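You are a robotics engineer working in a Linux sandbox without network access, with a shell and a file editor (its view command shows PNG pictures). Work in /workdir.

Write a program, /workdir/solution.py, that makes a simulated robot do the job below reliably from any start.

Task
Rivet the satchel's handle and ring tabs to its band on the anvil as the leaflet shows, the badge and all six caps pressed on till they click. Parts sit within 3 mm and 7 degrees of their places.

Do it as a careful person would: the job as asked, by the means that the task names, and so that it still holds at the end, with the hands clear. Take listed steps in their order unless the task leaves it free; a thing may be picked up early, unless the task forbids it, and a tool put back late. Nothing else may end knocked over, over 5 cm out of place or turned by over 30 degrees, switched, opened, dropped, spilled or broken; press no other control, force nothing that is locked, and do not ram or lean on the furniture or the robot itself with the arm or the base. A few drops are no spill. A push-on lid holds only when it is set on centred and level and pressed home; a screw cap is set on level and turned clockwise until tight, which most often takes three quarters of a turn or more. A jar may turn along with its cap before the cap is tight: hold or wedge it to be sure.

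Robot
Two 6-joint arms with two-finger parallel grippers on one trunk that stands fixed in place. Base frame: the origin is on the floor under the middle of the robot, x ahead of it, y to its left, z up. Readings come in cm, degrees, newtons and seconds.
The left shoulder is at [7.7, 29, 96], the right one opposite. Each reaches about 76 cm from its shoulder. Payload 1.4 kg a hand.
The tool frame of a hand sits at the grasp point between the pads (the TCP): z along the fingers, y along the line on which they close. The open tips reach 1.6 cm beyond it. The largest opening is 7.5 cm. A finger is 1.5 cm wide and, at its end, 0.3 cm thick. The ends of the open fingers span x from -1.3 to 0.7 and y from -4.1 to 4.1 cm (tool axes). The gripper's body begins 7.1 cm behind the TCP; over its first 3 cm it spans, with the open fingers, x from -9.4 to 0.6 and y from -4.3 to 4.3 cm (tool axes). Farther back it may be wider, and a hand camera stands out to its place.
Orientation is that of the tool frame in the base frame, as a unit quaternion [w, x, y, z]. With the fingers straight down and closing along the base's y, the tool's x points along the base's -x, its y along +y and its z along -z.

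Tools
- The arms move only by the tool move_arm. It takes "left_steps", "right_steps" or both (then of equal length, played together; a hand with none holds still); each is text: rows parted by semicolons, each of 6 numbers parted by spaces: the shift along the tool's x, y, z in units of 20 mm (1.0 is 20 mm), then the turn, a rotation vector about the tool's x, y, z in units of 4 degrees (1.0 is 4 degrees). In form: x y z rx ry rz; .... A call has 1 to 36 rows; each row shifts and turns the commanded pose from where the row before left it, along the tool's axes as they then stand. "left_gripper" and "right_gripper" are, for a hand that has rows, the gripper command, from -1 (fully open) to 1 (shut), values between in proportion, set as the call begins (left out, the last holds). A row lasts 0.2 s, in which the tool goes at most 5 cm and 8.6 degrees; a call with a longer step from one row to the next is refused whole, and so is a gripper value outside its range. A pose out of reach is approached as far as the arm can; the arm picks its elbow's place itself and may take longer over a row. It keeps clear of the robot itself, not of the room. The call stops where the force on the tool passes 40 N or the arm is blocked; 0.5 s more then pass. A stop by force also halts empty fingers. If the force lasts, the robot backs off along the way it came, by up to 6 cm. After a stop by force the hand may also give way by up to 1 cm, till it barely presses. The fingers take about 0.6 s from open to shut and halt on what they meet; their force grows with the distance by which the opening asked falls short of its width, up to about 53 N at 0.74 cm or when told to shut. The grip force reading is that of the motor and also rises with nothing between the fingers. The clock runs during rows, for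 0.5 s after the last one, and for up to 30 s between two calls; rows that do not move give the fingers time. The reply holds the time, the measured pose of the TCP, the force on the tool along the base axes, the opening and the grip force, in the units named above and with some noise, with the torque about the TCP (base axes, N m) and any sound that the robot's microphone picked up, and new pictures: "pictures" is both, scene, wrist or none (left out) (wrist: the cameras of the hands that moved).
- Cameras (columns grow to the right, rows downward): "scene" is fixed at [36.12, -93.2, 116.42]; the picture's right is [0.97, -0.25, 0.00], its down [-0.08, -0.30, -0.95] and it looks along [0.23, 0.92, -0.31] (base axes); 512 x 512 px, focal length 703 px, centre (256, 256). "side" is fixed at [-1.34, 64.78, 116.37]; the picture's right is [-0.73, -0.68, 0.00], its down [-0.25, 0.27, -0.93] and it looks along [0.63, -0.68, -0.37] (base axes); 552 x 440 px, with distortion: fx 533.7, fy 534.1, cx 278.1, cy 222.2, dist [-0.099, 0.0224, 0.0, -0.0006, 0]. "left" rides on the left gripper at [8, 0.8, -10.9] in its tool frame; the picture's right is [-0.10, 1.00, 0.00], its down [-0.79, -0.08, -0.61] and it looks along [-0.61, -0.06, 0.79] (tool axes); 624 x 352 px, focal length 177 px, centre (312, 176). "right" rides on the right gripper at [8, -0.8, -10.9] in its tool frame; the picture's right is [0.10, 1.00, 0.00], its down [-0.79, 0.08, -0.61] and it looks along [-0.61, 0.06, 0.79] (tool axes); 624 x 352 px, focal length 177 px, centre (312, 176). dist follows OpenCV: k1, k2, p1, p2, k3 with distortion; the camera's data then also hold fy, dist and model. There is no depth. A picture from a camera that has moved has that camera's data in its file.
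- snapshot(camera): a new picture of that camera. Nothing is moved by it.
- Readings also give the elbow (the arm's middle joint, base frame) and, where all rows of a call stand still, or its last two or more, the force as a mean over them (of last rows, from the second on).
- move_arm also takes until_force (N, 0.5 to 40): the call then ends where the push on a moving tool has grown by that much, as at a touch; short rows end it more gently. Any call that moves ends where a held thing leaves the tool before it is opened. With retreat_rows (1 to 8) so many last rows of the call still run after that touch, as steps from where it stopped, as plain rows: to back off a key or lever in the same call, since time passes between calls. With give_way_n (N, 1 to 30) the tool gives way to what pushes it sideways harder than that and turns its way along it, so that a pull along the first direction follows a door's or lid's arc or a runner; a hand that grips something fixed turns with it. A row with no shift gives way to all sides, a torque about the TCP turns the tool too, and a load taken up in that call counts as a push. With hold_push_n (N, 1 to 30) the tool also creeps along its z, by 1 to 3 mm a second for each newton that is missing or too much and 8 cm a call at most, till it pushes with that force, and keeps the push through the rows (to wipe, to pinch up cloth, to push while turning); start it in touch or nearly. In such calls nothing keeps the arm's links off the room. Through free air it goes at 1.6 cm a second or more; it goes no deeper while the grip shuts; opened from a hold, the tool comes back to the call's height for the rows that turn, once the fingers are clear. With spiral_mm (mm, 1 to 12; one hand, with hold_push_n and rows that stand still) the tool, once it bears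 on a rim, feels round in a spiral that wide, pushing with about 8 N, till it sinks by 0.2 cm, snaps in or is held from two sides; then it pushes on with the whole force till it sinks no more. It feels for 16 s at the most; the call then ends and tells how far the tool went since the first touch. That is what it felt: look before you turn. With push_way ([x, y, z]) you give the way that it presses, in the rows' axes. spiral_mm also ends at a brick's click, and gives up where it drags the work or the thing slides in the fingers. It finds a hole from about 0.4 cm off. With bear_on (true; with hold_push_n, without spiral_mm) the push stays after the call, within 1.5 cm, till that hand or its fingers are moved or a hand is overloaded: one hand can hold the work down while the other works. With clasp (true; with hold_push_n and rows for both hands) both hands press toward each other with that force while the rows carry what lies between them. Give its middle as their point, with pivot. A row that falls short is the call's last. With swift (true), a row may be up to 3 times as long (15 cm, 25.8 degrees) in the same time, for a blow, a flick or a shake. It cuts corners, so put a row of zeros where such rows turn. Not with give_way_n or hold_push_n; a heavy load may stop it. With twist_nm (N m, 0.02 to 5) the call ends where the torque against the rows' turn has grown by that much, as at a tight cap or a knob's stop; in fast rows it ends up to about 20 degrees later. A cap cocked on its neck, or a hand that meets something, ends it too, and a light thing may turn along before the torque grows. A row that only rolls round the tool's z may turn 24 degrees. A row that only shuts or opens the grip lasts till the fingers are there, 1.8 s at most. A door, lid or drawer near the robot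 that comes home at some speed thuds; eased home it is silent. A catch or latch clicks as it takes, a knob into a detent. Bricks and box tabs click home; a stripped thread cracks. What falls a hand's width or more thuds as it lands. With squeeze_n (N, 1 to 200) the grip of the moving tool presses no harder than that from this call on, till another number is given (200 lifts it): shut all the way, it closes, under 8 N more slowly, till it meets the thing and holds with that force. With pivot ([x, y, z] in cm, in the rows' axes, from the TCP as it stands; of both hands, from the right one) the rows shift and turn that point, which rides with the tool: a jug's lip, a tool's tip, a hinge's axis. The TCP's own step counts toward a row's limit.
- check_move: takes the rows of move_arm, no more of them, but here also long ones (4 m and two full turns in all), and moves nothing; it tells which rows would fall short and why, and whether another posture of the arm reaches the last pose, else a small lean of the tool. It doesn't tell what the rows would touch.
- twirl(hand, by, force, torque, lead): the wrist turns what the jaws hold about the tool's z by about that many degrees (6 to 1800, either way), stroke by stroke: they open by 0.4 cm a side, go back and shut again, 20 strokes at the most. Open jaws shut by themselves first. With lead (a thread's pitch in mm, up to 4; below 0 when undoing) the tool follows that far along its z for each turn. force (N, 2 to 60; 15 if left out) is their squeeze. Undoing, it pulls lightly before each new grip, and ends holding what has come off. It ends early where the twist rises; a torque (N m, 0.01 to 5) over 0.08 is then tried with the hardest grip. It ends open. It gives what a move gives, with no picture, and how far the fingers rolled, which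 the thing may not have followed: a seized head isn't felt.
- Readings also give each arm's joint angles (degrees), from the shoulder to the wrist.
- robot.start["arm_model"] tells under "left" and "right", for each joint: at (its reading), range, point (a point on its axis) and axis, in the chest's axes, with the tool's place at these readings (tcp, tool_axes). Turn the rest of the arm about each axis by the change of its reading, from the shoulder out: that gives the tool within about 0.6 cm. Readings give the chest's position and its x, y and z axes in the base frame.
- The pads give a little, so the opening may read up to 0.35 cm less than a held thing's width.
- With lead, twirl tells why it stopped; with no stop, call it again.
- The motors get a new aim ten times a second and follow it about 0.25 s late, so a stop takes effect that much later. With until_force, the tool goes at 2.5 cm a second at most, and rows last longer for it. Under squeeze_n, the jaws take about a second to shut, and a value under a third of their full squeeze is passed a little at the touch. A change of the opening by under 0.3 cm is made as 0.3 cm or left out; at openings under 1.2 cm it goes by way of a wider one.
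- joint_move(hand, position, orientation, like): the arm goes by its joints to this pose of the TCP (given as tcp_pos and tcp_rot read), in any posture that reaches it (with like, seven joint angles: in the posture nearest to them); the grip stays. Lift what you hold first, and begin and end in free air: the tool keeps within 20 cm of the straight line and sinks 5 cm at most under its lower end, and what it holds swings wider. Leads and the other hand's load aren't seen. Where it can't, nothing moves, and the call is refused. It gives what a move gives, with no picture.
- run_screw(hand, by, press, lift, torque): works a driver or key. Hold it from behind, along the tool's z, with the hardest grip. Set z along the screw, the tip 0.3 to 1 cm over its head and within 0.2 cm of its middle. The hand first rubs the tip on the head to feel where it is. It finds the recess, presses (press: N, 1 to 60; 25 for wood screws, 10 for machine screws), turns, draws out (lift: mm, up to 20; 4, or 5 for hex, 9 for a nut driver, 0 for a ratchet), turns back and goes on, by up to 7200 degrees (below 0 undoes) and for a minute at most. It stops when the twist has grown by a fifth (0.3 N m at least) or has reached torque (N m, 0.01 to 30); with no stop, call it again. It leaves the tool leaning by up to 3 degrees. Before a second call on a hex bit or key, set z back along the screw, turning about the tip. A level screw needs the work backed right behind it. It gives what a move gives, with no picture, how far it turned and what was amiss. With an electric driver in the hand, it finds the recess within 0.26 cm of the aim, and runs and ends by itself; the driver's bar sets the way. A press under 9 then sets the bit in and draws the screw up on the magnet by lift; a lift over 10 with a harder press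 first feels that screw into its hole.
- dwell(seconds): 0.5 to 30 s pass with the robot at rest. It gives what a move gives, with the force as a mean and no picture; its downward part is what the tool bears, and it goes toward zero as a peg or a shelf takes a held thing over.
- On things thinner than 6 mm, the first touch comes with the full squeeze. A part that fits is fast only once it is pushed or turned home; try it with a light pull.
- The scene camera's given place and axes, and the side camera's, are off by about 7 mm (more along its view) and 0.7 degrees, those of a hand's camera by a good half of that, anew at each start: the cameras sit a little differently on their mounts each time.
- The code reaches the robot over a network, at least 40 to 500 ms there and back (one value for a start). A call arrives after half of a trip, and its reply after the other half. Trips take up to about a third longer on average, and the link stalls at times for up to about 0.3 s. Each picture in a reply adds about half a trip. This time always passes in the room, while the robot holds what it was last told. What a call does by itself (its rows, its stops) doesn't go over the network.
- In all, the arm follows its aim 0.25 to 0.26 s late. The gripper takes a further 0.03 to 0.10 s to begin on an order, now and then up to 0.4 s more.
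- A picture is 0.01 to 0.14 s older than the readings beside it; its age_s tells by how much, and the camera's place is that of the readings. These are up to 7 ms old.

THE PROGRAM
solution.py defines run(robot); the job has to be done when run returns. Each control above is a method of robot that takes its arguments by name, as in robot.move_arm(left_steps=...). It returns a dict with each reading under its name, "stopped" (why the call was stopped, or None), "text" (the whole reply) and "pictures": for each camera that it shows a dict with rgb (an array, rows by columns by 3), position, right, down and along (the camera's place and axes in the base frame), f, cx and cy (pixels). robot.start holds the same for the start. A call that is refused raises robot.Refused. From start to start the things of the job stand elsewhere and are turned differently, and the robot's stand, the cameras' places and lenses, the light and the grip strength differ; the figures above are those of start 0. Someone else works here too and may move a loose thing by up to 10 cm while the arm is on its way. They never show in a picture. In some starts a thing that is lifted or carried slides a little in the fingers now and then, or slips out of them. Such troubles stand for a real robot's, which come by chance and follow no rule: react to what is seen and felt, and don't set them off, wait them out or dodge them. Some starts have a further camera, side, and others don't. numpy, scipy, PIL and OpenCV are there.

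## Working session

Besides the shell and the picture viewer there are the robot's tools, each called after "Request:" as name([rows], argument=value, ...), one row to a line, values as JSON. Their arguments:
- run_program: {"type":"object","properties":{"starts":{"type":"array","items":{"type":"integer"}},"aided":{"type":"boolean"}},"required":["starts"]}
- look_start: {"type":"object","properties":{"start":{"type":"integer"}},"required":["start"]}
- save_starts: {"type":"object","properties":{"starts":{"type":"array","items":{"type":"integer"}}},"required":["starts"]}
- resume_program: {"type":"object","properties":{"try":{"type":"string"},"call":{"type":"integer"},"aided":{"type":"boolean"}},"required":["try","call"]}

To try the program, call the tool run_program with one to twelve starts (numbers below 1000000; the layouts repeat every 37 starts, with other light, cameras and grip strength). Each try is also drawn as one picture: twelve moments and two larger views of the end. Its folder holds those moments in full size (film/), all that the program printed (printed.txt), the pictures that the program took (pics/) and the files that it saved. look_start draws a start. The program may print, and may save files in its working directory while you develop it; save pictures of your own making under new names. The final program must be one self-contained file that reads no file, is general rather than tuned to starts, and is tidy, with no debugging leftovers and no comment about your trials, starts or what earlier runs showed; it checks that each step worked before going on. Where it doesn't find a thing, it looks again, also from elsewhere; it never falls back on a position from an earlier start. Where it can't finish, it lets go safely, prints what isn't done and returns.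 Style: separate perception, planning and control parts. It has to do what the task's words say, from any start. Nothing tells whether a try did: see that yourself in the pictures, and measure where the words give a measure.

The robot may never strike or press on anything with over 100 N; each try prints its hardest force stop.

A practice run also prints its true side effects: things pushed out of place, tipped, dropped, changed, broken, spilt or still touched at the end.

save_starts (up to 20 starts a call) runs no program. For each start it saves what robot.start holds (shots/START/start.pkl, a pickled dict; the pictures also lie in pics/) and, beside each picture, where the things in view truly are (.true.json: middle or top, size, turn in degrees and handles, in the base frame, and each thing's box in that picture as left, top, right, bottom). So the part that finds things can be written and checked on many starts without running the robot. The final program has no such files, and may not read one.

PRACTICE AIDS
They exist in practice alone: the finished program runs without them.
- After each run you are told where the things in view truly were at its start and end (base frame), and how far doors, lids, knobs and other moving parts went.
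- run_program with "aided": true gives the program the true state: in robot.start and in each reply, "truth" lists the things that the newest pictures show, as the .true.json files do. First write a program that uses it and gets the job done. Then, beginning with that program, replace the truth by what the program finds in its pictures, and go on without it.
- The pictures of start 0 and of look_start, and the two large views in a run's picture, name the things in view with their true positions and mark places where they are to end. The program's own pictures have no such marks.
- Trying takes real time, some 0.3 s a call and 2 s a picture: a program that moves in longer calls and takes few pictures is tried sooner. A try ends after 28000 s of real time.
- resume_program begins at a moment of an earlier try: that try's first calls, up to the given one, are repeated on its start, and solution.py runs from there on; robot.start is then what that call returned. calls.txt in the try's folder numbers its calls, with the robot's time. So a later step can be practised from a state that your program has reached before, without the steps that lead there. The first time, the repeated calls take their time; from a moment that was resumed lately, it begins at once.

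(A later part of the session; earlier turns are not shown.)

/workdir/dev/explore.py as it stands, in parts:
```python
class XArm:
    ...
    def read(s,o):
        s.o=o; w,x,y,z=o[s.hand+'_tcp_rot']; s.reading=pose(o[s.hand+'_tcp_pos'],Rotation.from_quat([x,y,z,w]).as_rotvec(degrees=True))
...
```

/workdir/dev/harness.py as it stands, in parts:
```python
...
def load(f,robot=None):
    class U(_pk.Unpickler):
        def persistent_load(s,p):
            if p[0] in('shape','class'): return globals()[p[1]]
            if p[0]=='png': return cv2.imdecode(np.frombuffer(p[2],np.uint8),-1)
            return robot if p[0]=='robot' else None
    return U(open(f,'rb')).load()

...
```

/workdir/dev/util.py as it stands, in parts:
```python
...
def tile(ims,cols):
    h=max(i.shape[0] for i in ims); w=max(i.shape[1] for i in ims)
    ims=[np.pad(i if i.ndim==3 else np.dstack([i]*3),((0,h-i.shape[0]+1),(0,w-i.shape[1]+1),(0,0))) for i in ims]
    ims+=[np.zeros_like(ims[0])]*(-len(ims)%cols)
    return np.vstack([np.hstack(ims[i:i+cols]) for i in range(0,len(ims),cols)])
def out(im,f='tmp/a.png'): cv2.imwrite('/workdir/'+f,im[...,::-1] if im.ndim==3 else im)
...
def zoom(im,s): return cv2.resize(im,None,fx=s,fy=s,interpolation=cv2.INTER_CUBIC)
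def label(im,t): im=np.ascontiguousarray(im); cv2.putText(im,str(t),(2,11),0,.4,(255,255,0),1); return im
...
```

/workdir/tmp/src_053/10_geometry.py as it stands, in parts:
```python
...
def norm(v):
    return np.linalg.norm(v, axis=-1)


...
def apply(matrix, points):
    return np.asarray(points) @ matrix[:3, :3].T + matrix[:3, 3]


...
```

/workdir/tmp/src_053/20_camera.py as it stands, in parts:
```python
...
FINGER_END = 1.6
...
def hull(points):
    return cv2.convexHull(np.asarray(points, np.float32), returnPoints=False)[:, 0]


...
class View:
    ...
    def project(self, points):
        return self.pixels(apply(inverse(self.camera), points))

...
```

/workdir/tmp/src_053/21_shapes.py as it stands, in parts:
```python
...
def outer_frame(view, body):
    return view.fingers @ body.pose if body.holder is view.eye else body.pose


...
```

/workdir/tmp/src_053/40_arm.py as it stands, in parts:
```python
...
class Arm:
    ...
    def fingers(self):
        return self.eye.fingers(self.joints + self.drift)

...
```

```bash
cd /workdir && grep -nE "^(PLAN|RELAY|TROUBLE|STOCK|ANVIL|EXAMINED|STEP|NO ROOM|LOST|TRAVEL|Stopped)|refused" runs/053_start107/dev.txt | cut -c1-230 | head -120
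```

```text
10:EXAMINED cap [ 29.4 -12.5  74. ] t0 0.96 -> cap [ 29.3 -12.4  74. ] t0 0.99 3 None call 67
11:  refused right right hand would fall short: row 7, 8, 9, 10, 11, 12, 13, 14 (row 7: the arm would meet the robot's body; short by 0.2 cm and 8.0 degrees; another pos
12:EXAMINED cap [ 25.2 -22.   74.1] t0 0.96 -> cap [ 25.1 -21.9  74.1] t0 0.96 3 None call 74
13:EXAMINED cap [27.6  1.4 74. ] t0 0.95 -> cap [27.5  1.5 74. ] t0 0.98 3 None call 81
14:EXAMINED cap [25.6 -4.6 74.4] t90 0.95 -> cap [25.  -4.4 74. ] t0 0.99 3 None call 88
15:EXAMINED cap [53.5 -8.7 73.9] t0 0.92 -> cap [53.4 -8.8 73.9] t0 0.99 3 None call 94
16:EXAMINED cap [35.5  0.  74. ] t0 0.92 -> cap [35.5  0.1 74. ] t0 0.97 3 None call 101
17:EXAMINED post [ 52.4 -25.2  73.9] t0 0.76 -> post [ 52.4 -25.3  74. ] t0 0.94 3 None call 109
18:ANVIL [41.62 -0.9  74.  ] 90.1 call 109 cpu 71 mem ['182000', '166752']
19:STOCK band(37.7,23.5,76.0) strip(38.5,30.2,76.0) handle(61.8,4.6,74.0) badge(35.1,-12.7,75.4) ring tab(28.1,7.9,74.0) ring tab(35.9,9.5,74.0) post(27.4,-8.3,74.0) post(56.5,-19.7,74.0) post(48.0,-22.7,74.0) post(21.4,7.2,74.0) 
20:ANVIL [41.62 -0.9  74.  ] 90.1 call 109 cpu 71 mem ['182000', '166752']
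21:STOCK band(37.7,23.5,76.0) strip(38.5,30.2,76.0) handle(61.8,4.6,74.0) badge(35.1,-12.7,75.4) ring tab(28.1,7.9,74.0) ring tab(35.9,9.5,74.0) post(27.4,-8.3,74.0) post(56.5,-19.7,74.0) post(48.0,-22.7,74.0) post(21.4,7.2,74.0) 
22:RELAY post [43.3 11.6 74.8]->[31.6  3.1 74. ] left cost 5.6 tilt 0->0 az -0->-15 at [0.5 0.  0.8] tilt 0 -> 0
31:EXAMINED post [31.6  3.1 74. ] t0 0.82 -> post [31.5  3.1 74. ] t0 0.96 3 None call 134
32:PLAN post at 12.1 cm from  post [31.5  3.1 74. ]->[41.6 11.2 76.4] left cost 0.0 tilt 5->5 az -135->-45 at [-0.2 -0.2  0.8]
47:PLAN post at 9.6 cm from t post [27.4 -8.3 74. ]->[41.6  8.7 76.4] left cost 0.0 tilt 5->5 az -45->45 at [ 0.2 -0.2  0.8]
60:PLAN post at 7.5 cm from t post [ 48.  -22.7  74. ]->[41.6  6.6 76.4] right cost 0.3 tilt 20->20 az -60->45 at [ 0.2 -0.3  1. ]
97:STEP DONE the post at 12.1 cm from the anvil's middle call 217 real 635
98:PLAN post at -12.1 cm from post [ 52.4 -25.2  74. ]->[ 41.6 -13.   76.4] right cost 0.0 tilt 5->5 az -90->0 at [-0.  -0.3  0.8]
115:PLAN post at -9.6 cm from  post [ 56.5 -19.7  74. ]->[ 41.6 -10.5  76.4] right cost 0.3 tilt 20->20 az -0->90 at [0.3 0.  1. ]
142:PLAN post at -7.5 cm from  post [21.4  7.2 74. ]->[41.6 -8.4 76.4] right cost 0.7 tilt 20->20 az -30->-45 at [0.  0.  0.9]
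226:TROUBLE the post does not go into its place call 339
229:EXAMINED post [21.2  7.6 74. ] t0 0.83 -> post [21.1  7.8 74.1] t0 0.62 3 None call 360
231:EXAMINED post [47.8  9.  74. ] t0 0.71 -> post [47.7  9.3 74. ] t0 0.00 3 None call 373
233:EXAMINED post [46.  14.1 74.8] t0 0.59 -> post [46.3 13.8 74.8] t0 0.00 3 None call 380
235:EXAMINED post [47.7 15.1 74. ] t0 0.53 -> post [47.6 15.4 74. ] t0 0.00 3 None call 386
237:ANVIL [41.62 -0.9  74.  ] 90.1 call 393 cpu 133 mem ['182000', '170080']
238:STOCK band(37.7,23.5,76.0) strip(38.5,30.2,76.0) handle(61.8,4.6,74.0) badge(35.1,-12.7,75.4) ring tab(28.1,7.9,74.0) ring tab(35.9,9.5,74.0) cap(29.3,-12.5,74.0) cap(25.2,-21.9,74.1) cap(27.6,1.4,74.0) cap(25.1,-4.6,74.0) cap
242:STEP DONE the post at 12.1 cm from the anvil's middle call 400 real 1110
243:PLAN post at -7.5 cm from  post [45.9  8.3 74.8]->[41.6 -8.4 76.4] left cost 0.4 tilt 25->25 az 60->-45 at [0.2 0.3 1. ]
246:TROUBLE a post is not where it should be call 403
251:EXAMINED post [21.1  7.3 74. ] t0 0.76 -> post [21.3  7.5 74. ] t0 0.25 3 None call 438
255:EXAMINED cap [ 34.4 -17.4  74.6] t89 0.48 -> post [ 35.4 -15.7  74. ] t0 0.00 3 None call 459
261:ANVIL [41.62 -0.9  74.  ] 90.1 call 503 cpu 183 mem ['192244', '172512']
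262:STOCK band(37.7,23.5,76.0) strip(38.5,30.2,76.0) handle(61.8,4.6,74.0) badge(35.1,-12.7,75.4) ring tab(28.1,7.9,74.0) ring tab(35.9,9.5,74.0) cap(29.3,-12.5,74.0) cap(25.2,-21.9,74.1) cap(27.6,1.4,74.0) cap(25.1,-4.6,74.0) cap
266:STEP DONE the post at 12.1 cm from the anvil's middle call 509 real 1430
270:EXAMINED post [26.4  5.9 74. ] t0 0.55 -> post [27.6  6.9 74.5] t106 0.39 3 None call 535
273:EXAMINED post [21.3  7.5 74. ] t0 0.67 -> post [21.3  7.5 74. ] t0 0.32 3 None call 549
281:ANVIL [41.62 -0.9  74.  ] 90.1 call 610 cpu 240 mem ['192244', '171488']
282:STOCK band(37.7,23.5,76.0) strip(38.5,30.2,76.0) handle(61.8,4.6,74.0) badge(35.1,-12.7,75.4) ring tab(28.1,7.9,74.0) ring tab(35.9,9.5,74.0) cap(29.3,-12.5,74.0) cap(25.2,-21.9,74.1) cap(27.6,1.4,74.0) cap(25.1,-4.6,74.0) cap
283:TROUBLE no post can be taken up call 610
287:STEP DONE the post at 12.1 cm from the anvil's middle call 617 real 1746
291:EXAMINED post [25.5  5.5 74.5] t105 0.48 -> cap [25.5  6.  74. ] t0 0.00 3 None call 643
294:EXAMINED post [21.2  7.5 74.1] t0 0.77 -> post [21.3  7.4 74. ] t0 0.33 3 None call 657
302:ANVIL [41.62 -0.9  74.  ] 90.1 call 717 cpu 294 mem ['192244', '171488']
303:STOCK band(37.7,23.5,76.0) strip(38.5,30.2,76.0) handle(61.8,4.6,74.0) badge(35.1,-12.7,75.4) ring tab(28.1,7.9,74.0) ring tab(35.9,9.5,74.0) cap(29.3,-12.5,74.0) cap(25.2,-21.9,74.1) cap(27.6,1.4,74.0) cap(25.1,-4.6,74.0) cap
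304:TROUBLE no post can be taken up call 717
308:STEP DONE the post at 12.1 cm from the anvil's middle call 724 real 2054
312:EXAMINED post [25.3  5.5 74.5] t105 0.53 -> cap [25.4  6.  74. ] t0 0.00 3 None call 750
315:EXAMINED post [21.3  7.4 74. ] t0 0.70 -> post [21.3  7.5 74. ] t0 0.28 3 None call 764
323:ANVIL [41.62 -0.9  74.  ] 90.1 call 824 cpu 346 mem ['192244', '172772']
324:STOCK band(37.7,23.5,76.0) strip(38.5,30.2,76.0) handle(61.8,4.6,74.0) badge(35.1,-12.7,75.4) ring tab(28.1,7.9,74.0) ring tab(35.9,9.5,74.0) cap(29.3,-12.5,74.0) cap(25.2,-21.9,74.1) cap(27.6,1.4,74.0) cap(25.1,-4.6,74.0) cap
325:TROUBLE no post can be taken up call 824
329:STEP DONE the post at 12.1 cm from the anvil's middle call 831 real 2375
333:EXAMINED post [26.4  5.9 74. ] t0 0.57 -> cap [26.9  6.9 74.6] t89 0.40 3 None call 857
336:EXAMINED post [21.3  7.4 74. ] t0 0.68 -> post [21.3  7.4 74. ] t0 0.31 3 None call 871
344:ANVIL [41.62 -0.9  74.  ] 90.1 call 931 cpu 406 mem ['192244', '172260']
345:STOCK band(37.7,23.5,76.0) strip(38.5,30.2,76.0) handle(61.8,4.6,74.0) badge(35.1,-12.7,75.4) ring tab(28.1,7.9,74.0) ring tab(35.9,9.5,74.0) cap(29.3,-12.5,74.0) cap(25.2,-21.9,74.1) cap(27.6,1.4,74.0) cap(25.1,-4.6,74.0) cap
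346:TROUBLE no post can be taken up call 931
350:STEP DONE the post at 12.1 cm from the anvil's middle call 938 real 2699
355:EXAMINED post [21.3  7.4 74. ] t0 0.68 -> post [21.3  7.4 74. ] t0 0.32 3 None call 971
363:ANVIL [41.62 -0.9  74.  ] 90.1 call 1031 cpu 455 mem ['192244', '172512']
364:STOCK band(37.7,23.5,76.0) strip(38.5,30.2,76.0) handle(61.8,4.6,74.0) badge(35.1,-12.7,75.4) ring tab(28.1,7.9,74.0) ring tab(35.9,9.5,74.0) cap(29.3,-12.5,74.0) cap(25.2,-21.9,74.1) cap(27.6,1.4,74.0) cap(25.1,-4.6,74.0) cap
365:TROUBLE no post can be taken up call 1031
369:STEP DONE the post at 12.1 cm from the anvil's middle call 1038 real 2984
373:EXAMINED post [23.5  5.8 74.5] t106 0.66 -> post [24.3  6.1 74. ] t0 0.00 3 None call 1064
375:EXAMINED post [36.1 14.1 74.5] t106 0.62 -> post [35.6 15.1 74. ] t0 0.00 3 None call 1070
377:EXAMINED post [26.4  5.9 74. ] t0 0.58 -> cap [26.9  7.1 74.6] t89 0.28 3 None call 1077
379:EXAMINED post [21.3  7.5 74. ] t0 0.70 -> post [21.3  7.5 74. ] t0 0.29 3 None call 1091
387:ANVIL [41.62 -0.9  74.  ] 90.1 call 1151 cpu 523 mem ['192244', '171488']
388:STOCK band(37.7,23.5,76.0) strip(38.5,30.2,76.0) handle(61.8,4.6,74.0) badge(35.1,-12.7,75.4) ring tab(28.1,7.9,74.0) ring tab(35.9,9.5,74.0) cap(29.3,-12.5,74.0) cap(25.2,-21.9,74.1) cap(27.6,1.4,74.0) cap(25.1,-4.6,74.0) cap
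389:Stopped: no post can be taken up.
```

```bash
cd /workdir && sed -n 142,260p runs/053_start107/dev.txt | cut -c1-200; cat tmp/e1.py; python3 tmp/e1.py 053_start107:360:21.2:7.6:74.6 053_start107:438:21.2:7.5:74.6 053_start107:549:21.3:7.5:74.6
```

```text
PLAN post at -7.5 cm from  post [21.4  7.2 74. ]->[41.6 -8.4 76.4] right cost 0.7 tilt 20->20 az -30->-45 at [0.  0.  0.9]
 seen [ 0.06  0.3  -0.01 -0.    0.    0.  ] [1.0] None
  belies 15 1.00
 at grasp err [-0.08  0.09  0.27  0.36  0.22  0.23] [-1.1  -1.71  7.12]
 shut w 0.32 of 0.36 []
  in hand [ 0.12  0.11  0.03 -0.01 -0.11 -0.  ] w 0.32 None
  belies 4 0.38
  in hand [0.38, 0.62] [0. 0. 0. 0. 0. 0.] w 0.32 None
  in hand [0.38, 0.62] [0. 0. 0. 0. 0. 0.] w 0.32 None
   dab [ 0.06 -0.17 -0.52] seen [ 0.08 -0.18 -0.52 -0.29 -0.35  0.56] h 76.13 [-1.   0.1  2. ]
   levelled [-0.09  0.05  0.45] None
   dab [ 0.08  0.14 -0.09] seen [ 0.09  0.15 -0.09  0.23 -0.39  0.07] h 76.56 [ 1.  -0.7  4.1]
    tried [ 0.09  0.15 -0.09]
   dab [ 0.05  0.01 -0.11] seen [ 0.06  0.01 -0.11  0.12 -0.36  0.13] h 76.54 [-0.4 -0.3  3.5]
    tried [ 0.06  0.01 -0.11]
   dab [-0.    0.   -0.13] seen [ 0.01  0.01 -0.13  0.18 -0.27  0.17] h 76.53 [ 0.3 -0.2  3.4]
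    tried [-0.01  0.01 -0.13]
   dab [ 0.04  0.03 -0.12] seen [ 0.05  0.04 -0.12  0.34 -0.18  0.19] h 76.54 [1.2 0.  4. ]
    tried [ 0.03 -0.02 -0.12]
   dab [ 0.04 -0.07 -0.04] seen [ 0.05 -0.06 -0.04  0.21 -0.52  0.18] h 76.62 [-0.1 -0.3  3.1]
    tried [-0.03 -0.1  -0.04]
   dab [-0.03 -0.15 -0.06] seen [-0.03 -0.14 -0.06  0.18 -0.03  0.26] h 76.59 [ 0.1 -0.8  3.2]
    tried [-0.11 -0.1  -0.06]
   dab [ 0.08 -0.17 -0.04] seen [ 0.1  -0.17 -0.04  0.11 -0.5   0.2 ] h 76.61 [ 1.2 -0.3  3.5]
    tried [ 0.04 -0.11 -0.04]
   dab [-0.03 -0.13 -0.09] seen [-0.03 -0.12 -0.08  0.21  0.1   0.03] h 76.57 [ 0.1 -0.5  2.9]
    tried [-0.09 -0.06 -0.08]
  in hand [0.38, 0.67] [0. 0. 0. 0. 0. 0.] w 0.32 None
   dab [ 0.04  0.09 -0.06] seen [ 0.05  0.09 -0.06 -0.11 -0.09  0.26] h 76.60 [-0.3 -0.4  4.3]
   levelled [-0.01  0.01  0.06] None
   dab [-0.08  0.16 -0.06] seen [-0.07  0.16 -0.06  0.17 -0.08  0.4 ] h 76.61 [-0.9 -0.5  3.4]
    tried [-0.07  0.18 -0.06]
   dab [-0.05  0.09 -0.08] seen [-0.05  0.08 -0.08 -0.15  0.04  0.46] h 76.58 [-0.1 -0.3  4. ]
    tried [-0.03  0.1  -0.08]
   dab [ 0.03  0.03 -0.09] seen [ 0.04  0.02 -0.09 -0.14 -0.2   0.32] h 76.57 [-0.7 -0.4  3.3]
    tried [ 0.06  0.04 -0.09]
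   dab [ 0.04  0.03 -0.09] seen [ 0.04  0.02 -0.09 -0.08 -0.1   0.44] h 76.57 [ 0.8 -0.1  4.1]
    tried [ 0.04  0.02 -0.09]
   dab [-0.01 -0.04 -0.07] seen [-0.   -0.05 -0.07 -0.12 -0.21  0.43] h 76.59 [-0.5 -0.7  4. ]
    tried [-0.04 -0.03 -0.07]
   dab [ 0.01 -0.02 -0.1 ] seen [ 0.01 -0.03 -0.1  -0.16  0.05  0.36] h 76.56 [1.3 0.4 3.6]
    tried [ 0.11 -0.07 -0.1 ]
   dab [ 0.12 -0.08 -0.07] seen [ 0.13 -0.08 -0.07 -0.   -0.11  0.03] h 76.59 [ 0.9 -0.8  4.2]
    tried [ 0.03 -0.04 -0.07]
   dab [ 0.01 -0.1  -0.05] seen [ 0.02 -0.11 -0.05 -0.21 -0.06  0.13] h 76.61 [ 0.6 -1.   4.4]
    tried [-0.08 -0.07 -0.05]
  in hand [0.38, 0.53] [0. 0. 0. 0. 0. 0.] w 0.32 None
   dab [-0.02 -0.02  0.02] seen [-0.02 -0.02  0.02 -0.03 -0.01  0.6 ] h 76.68 [-0.6 -0.2  3.3]
   levelled [ 0.   -0.   -0.01] None
   dab [-0.02  0.12 -0.04] seen [-0.03  0.13 -0.04  0.13  0.19  0.51] h 76.62 [ 0.4 -0.4  3.7]
    tried [-0.13  0.19 -0.04]
   dab [ 0.02  0.13 -0.05] seen [ 0.02  0.13 -0.05  0.16 -0.06  0.46] h 76.61 [ 1.3 -0.1  3.8]
    tried [-0.08  0.19 -0.05]
   dab [-0.1   0.05 -0.05] seen [-0.1   0.05 -0.05  0.06  0.1   0.34] h 76.61 [-2.  -0.6  3.6]
    tried [-0.2   0.09 -0.05]
   dab [ 0.01  0.08 -0.05] seen [-0.    0.08 -0.05  0.01  0.24  0.44] h 76.61 [-0.  -0.5  3.5]
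    tried [-0.08  0.12 -0.05]
   dab [-0.05  0.08 -0.07] seen [-0.06  0.09 -0.07  0.21  0.19  0.29] h 76.59 [-0.4  0.   3. ]
    tried [ 0.1   0.13 -0.07]
   dab [-0.04  0.06 -0.08] seen [-0.05  0.06 -0.08  0.    0.27  0.31] h 76.58 [ 1.1 -0.5  4.3]
    tried [ 0.11  0.08 -0.08]
   dab [ 0.06 -0.05 -0.07] seen [ 0.06 -0.04 -0.07  0.13 -0.04  0.32] h 76.59 [ 0.7 -0.1  4.1]
    tried [-0.02 -0.   -0.07]
   dab [-0.07 -0.01 -0.07] seen [-0.08 -0.   -0.07  0.11  0.23  0.31] h 76.59 [-0.7 -0.5  3.8]
    tried [ 0.1  -0.   -0.07]
  in hand [0.25, 0.66] [0. 0. 0. 0. 0. 0.] w 0.32 None
   dab [ 0.15 -0.06 -0.02] seen [ 0.16 -0.07 -0.02 -0.23 -0.19  0.12] h 76.64 [-1.4 -0.8  3.8]
   levelled [-0.    0.    0.02] None
   dab [ 0.07  0.08 -0.06] seen [ 0.09  0.09 -0.06  0.15 -0.46  0.09] h 76.60 [ 0.5 -0.4  3.9]
    tried [-0.03  0.13 -0.06]
   dab [ 0.    0.02 -0.05] seen [ 0.01  0.01 -0.05 -0.37 -0.29  0.28] h 76.61 [ 0.5 -0.2  3.9]
    tried [-0.13  0.03 -0.05]
   dab [-0.13  0.23 -0.05] seen [-0.13  0.23 -0.06  0.02 -0.31  0.55] h 76.61 [-0.7 -0.1  3.8]
    tried [-0.11  0.03 -0.06]
   dab [-0.11  0.1  -0.01] seen [-0.11  0.09 -0.01 -0.13 -0.13  0.71] h 76.65 [-0.  -0.6  3.6]
    tried [-0.09 -0.11 -0.01]
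   dab [-0.    0.01  0.03] seen [ 0.    0.01  0.02 -0.09 -0.24  0.43] h 76.69 [ 0.3 -0.3  4.6]
    tried [ 0.08 -0.17  0.02]
   dab [ 0.12 -0.07  0.01] seen [ 0.13 -0.07  0.01 -0.07 -0.49  0.25] h 76.67 [ 0.8 -0.5  4.3]
    tried [ 0.33 -0.09  0.01]
   dab [ 0.01 -0.09  0.  ] seen [ 0.02 -0.09 -0.   -0.01 -0.27  0.23] h 76.66 [ 0.2 -0.6  4.4]
    tried [ 0.22 -0.09 -0.  ]
   dab [-0.04 -0.14 -0.08] seen [-0.03 -0.14 -0.08 -0.08 -0.12  0.12] h 76.59 [-0.6 -0.8  4. ]
    tried [ 0.17 -0.1  -0.08]
TROUBLE the post does not go into its place call 339
  in hand [0.38, 0.53] [0. 0. 0. 0. 0. 0.] w 0.32 None
  in hand [0.12, 0.53] [0. 0. 0. 0. 0. 0.] w 0.32 None
EXAMINED post [21.2  7.6 74. ] t0 0.83 -> post [21.1  7.8 74.1] t0 0.62 3 None call 360
rivets ['post [47.8  9.  74. ] t0 0.71', 'post [46.  14.1 74.8] t0 0.59', 'post [47.7 15.1 74. ] t0 0.53', 'post [49.4 12.6 74. ] t0 0.48']
EXAMINED post [47.8  9.  74. ] t0 0.71 -> post [47.7  9.3 74. ] t0 0.00 3 None call 373
rivets ['post [46.  14.1 74.8] t0 0.59', 'post [47.7 15.1 74. ] t0 0.53', 'post [49.4 12.6 74. ] t0 0.48']
EXAMINED post [46.  14.1 74.8] t0 0.59 -> post [46.3 13.8 74.8] t0 0.00 3 None call 380
rivets ['post [47.7 15.1 74. ] t0 0.53', 'post [49.4 12.6 74. ] t0 0.48']
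EXAMINED post [47.7 15.1 74. ] t0 0.53 -> post [47.6 15.4 74. ] t0 0.00 3 None call 386
rivets ['post [45.9  8.3 74.8] t0 0.84']
ANVIL [41.62 -0.9  74.  ] 90.1 call 393 cpu 133 mem ['182000', '170080']
STOCK band(37.7,23.5,76.0) strip(38.5,30.2,76.0) handle(61.8,4.6,74.0) badge(35.1,-12.7,75.4) ring tab(28.1,7.9,74.0) ring tab(35.9,9.5,74.0) cap(29.3,-12.5,74.0) cap(25.2,-21.9,74.1) cap(27.6,1.4,74.
 RESULT post at 12.1 cm from  q 0.95 [-0.02  0.11 -0.03 -1.98 -1.42 -0.  ] None call 400
 RESULT post at 9.6 cm from t q 0.96 [-0.02  0.08 -0.02  0.91 -2.23  0.  ] None call 400
 RESULT post at 7.5 cm from t q 0.94 [ 0.02  0.08 -0.04  2.97 -2.17 -0.  ] None call 400
STEP DONE the post at 12.1 cm from the anvil's middle call 400 real 1110
PLAN post at -7.5 cm from  post [45.9  8.3 74.8]->[41.6 -8.4 76.4] left cost 0.4 tilt 25->25 az 60->-45 at [0.2 0.3 1. ]
 seen [-0.8 -0.6  0.   0.   0.  -0. ] [0.0, 0.14, 0.0, 0.04] None
  belies 22 0.09
TROUBLE a post is not where it should be call 403
rivets []
rivets []
rivets []
rivets ['post [21.1  7.3 74. ] t0 0.76']
EXAMINED post [21.1  7.3 74. ] t0 0.76 -> post [21.3  7.5 74. ] t0 0.25 3 None call 438
rivets []
rivets []
rivets ['cap [ 34.4 -17.4  74.6] t89 0.48']
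EXAMINED cap [ 34.4 -17.4  74.6] t89 0.48 -> post [ 35.4 -15.7  74. ] t0 0.00 3 None call 459
rivets []
rivets []
rivets []
rivets []
rivets []
# views of an examine: RUN call x y z
exec(open('/workdir/dev/off.py').read())
ims=[]
args=sys.argv[1:]
for a in args:
    run,call,x,y,z=a.split(':'); p=np.array([x,y,z],float)
    fs=[f for f in sorted(glob.glob('/workdir/runs/%s/v/*.pkl'%run)) if int(f[-8:-4])<=int(call)][-3:]
    for f in fs:
        v=load(f)['v']; ims.append(label(facing(v,p,2.2,0.012),'%s %s'%(run[-2:],f[-8:-4])))
out(tile(ims,3))
```

View /workdir/tmp/a.png

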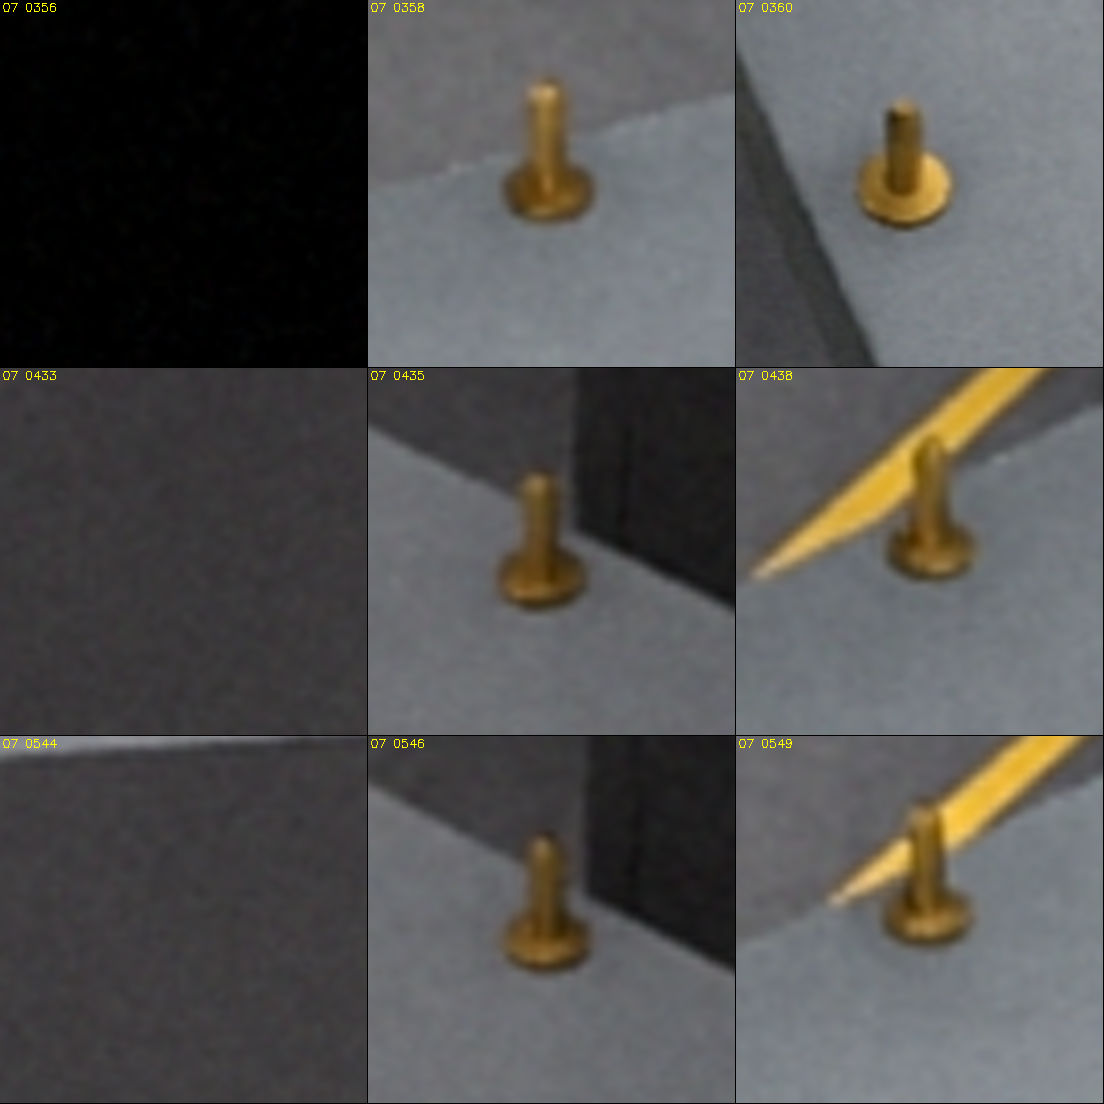

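```bash
cd /workdir && ls runs/053_start107/v | sed 's/.pkl//' | awk '$1>255 && $1<345' | tr '\n' ' '; cat tmp/e3.py; cat > tmp/e4.py <<'EOF'
# held part / target overlay zoom: RUN calls...
exec(open('/workdir/dev/off.py').read())
run=sys.argv[1]; ims=[]
for n in sys.argv[2:]:
    S=load('/workdir/runs/%s/v/%04d.pkl'%(run,int(n))); v=S['v']; sc=S['sc']
    b=S['held'] or min((b for b in sc.loose),key=lambda b:norm(outer_frame(v,b)[:3,3]-v.fingers[:3,3]))
    c=v.project(apply(v.fingers,FINGER_END*Z)); r=36; s=6
    im=zoom(v.raw,s).copy()
    for bb in [b]:
        P=outer_frame(v,bb)
        for pc in bb.shape.pieces:
            uv=v.project(apply(P,pc.corners)); uv=uv[hull(uv)]
            cv2.polylines(im,[((uv+.5)*s).round().astype(np.int32)],True,(255,0,0),1)
    x0,y0=int(c[0]-r)*s,int(c[1]-r)*s
    ims.append(label(im[max(y0,0):y0+2*r*s,max(x0,0):x0+2*r*s].copy(),'%s %s %s'%(run[-3:],n,v.eye.hand)))
out(tile(ims,3))
EOF
python3 tmp/e4.py 053_start107 $(ls runs/053_start107/v | sed 's/.pkl//' | awk '$1>262 && $1<345' | head -9)
```

```text
0269 0271 0281 0283 0286 0300 0314 0328 0342 exec(open('/workdir/dev/off.py').read())
run=sys.argv[1]; ims=[]
for n in sys.argv[2:]:
    S=load('/workdir/runs/%s/v/%04d.pkl'%(run,int(n))); v=S['v']; sc=S['sc']
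    B=[b for b in sc.bodies() if b.shape.radius>5 or v.shows(outer_frame(v,b)[:3,3])]
    ims.append(label(draw(v,B,s=3,box=(162,20,462,250),blockers=sc.bodies()),n))
out(tile(ims,2),'tmp/b.png')
```

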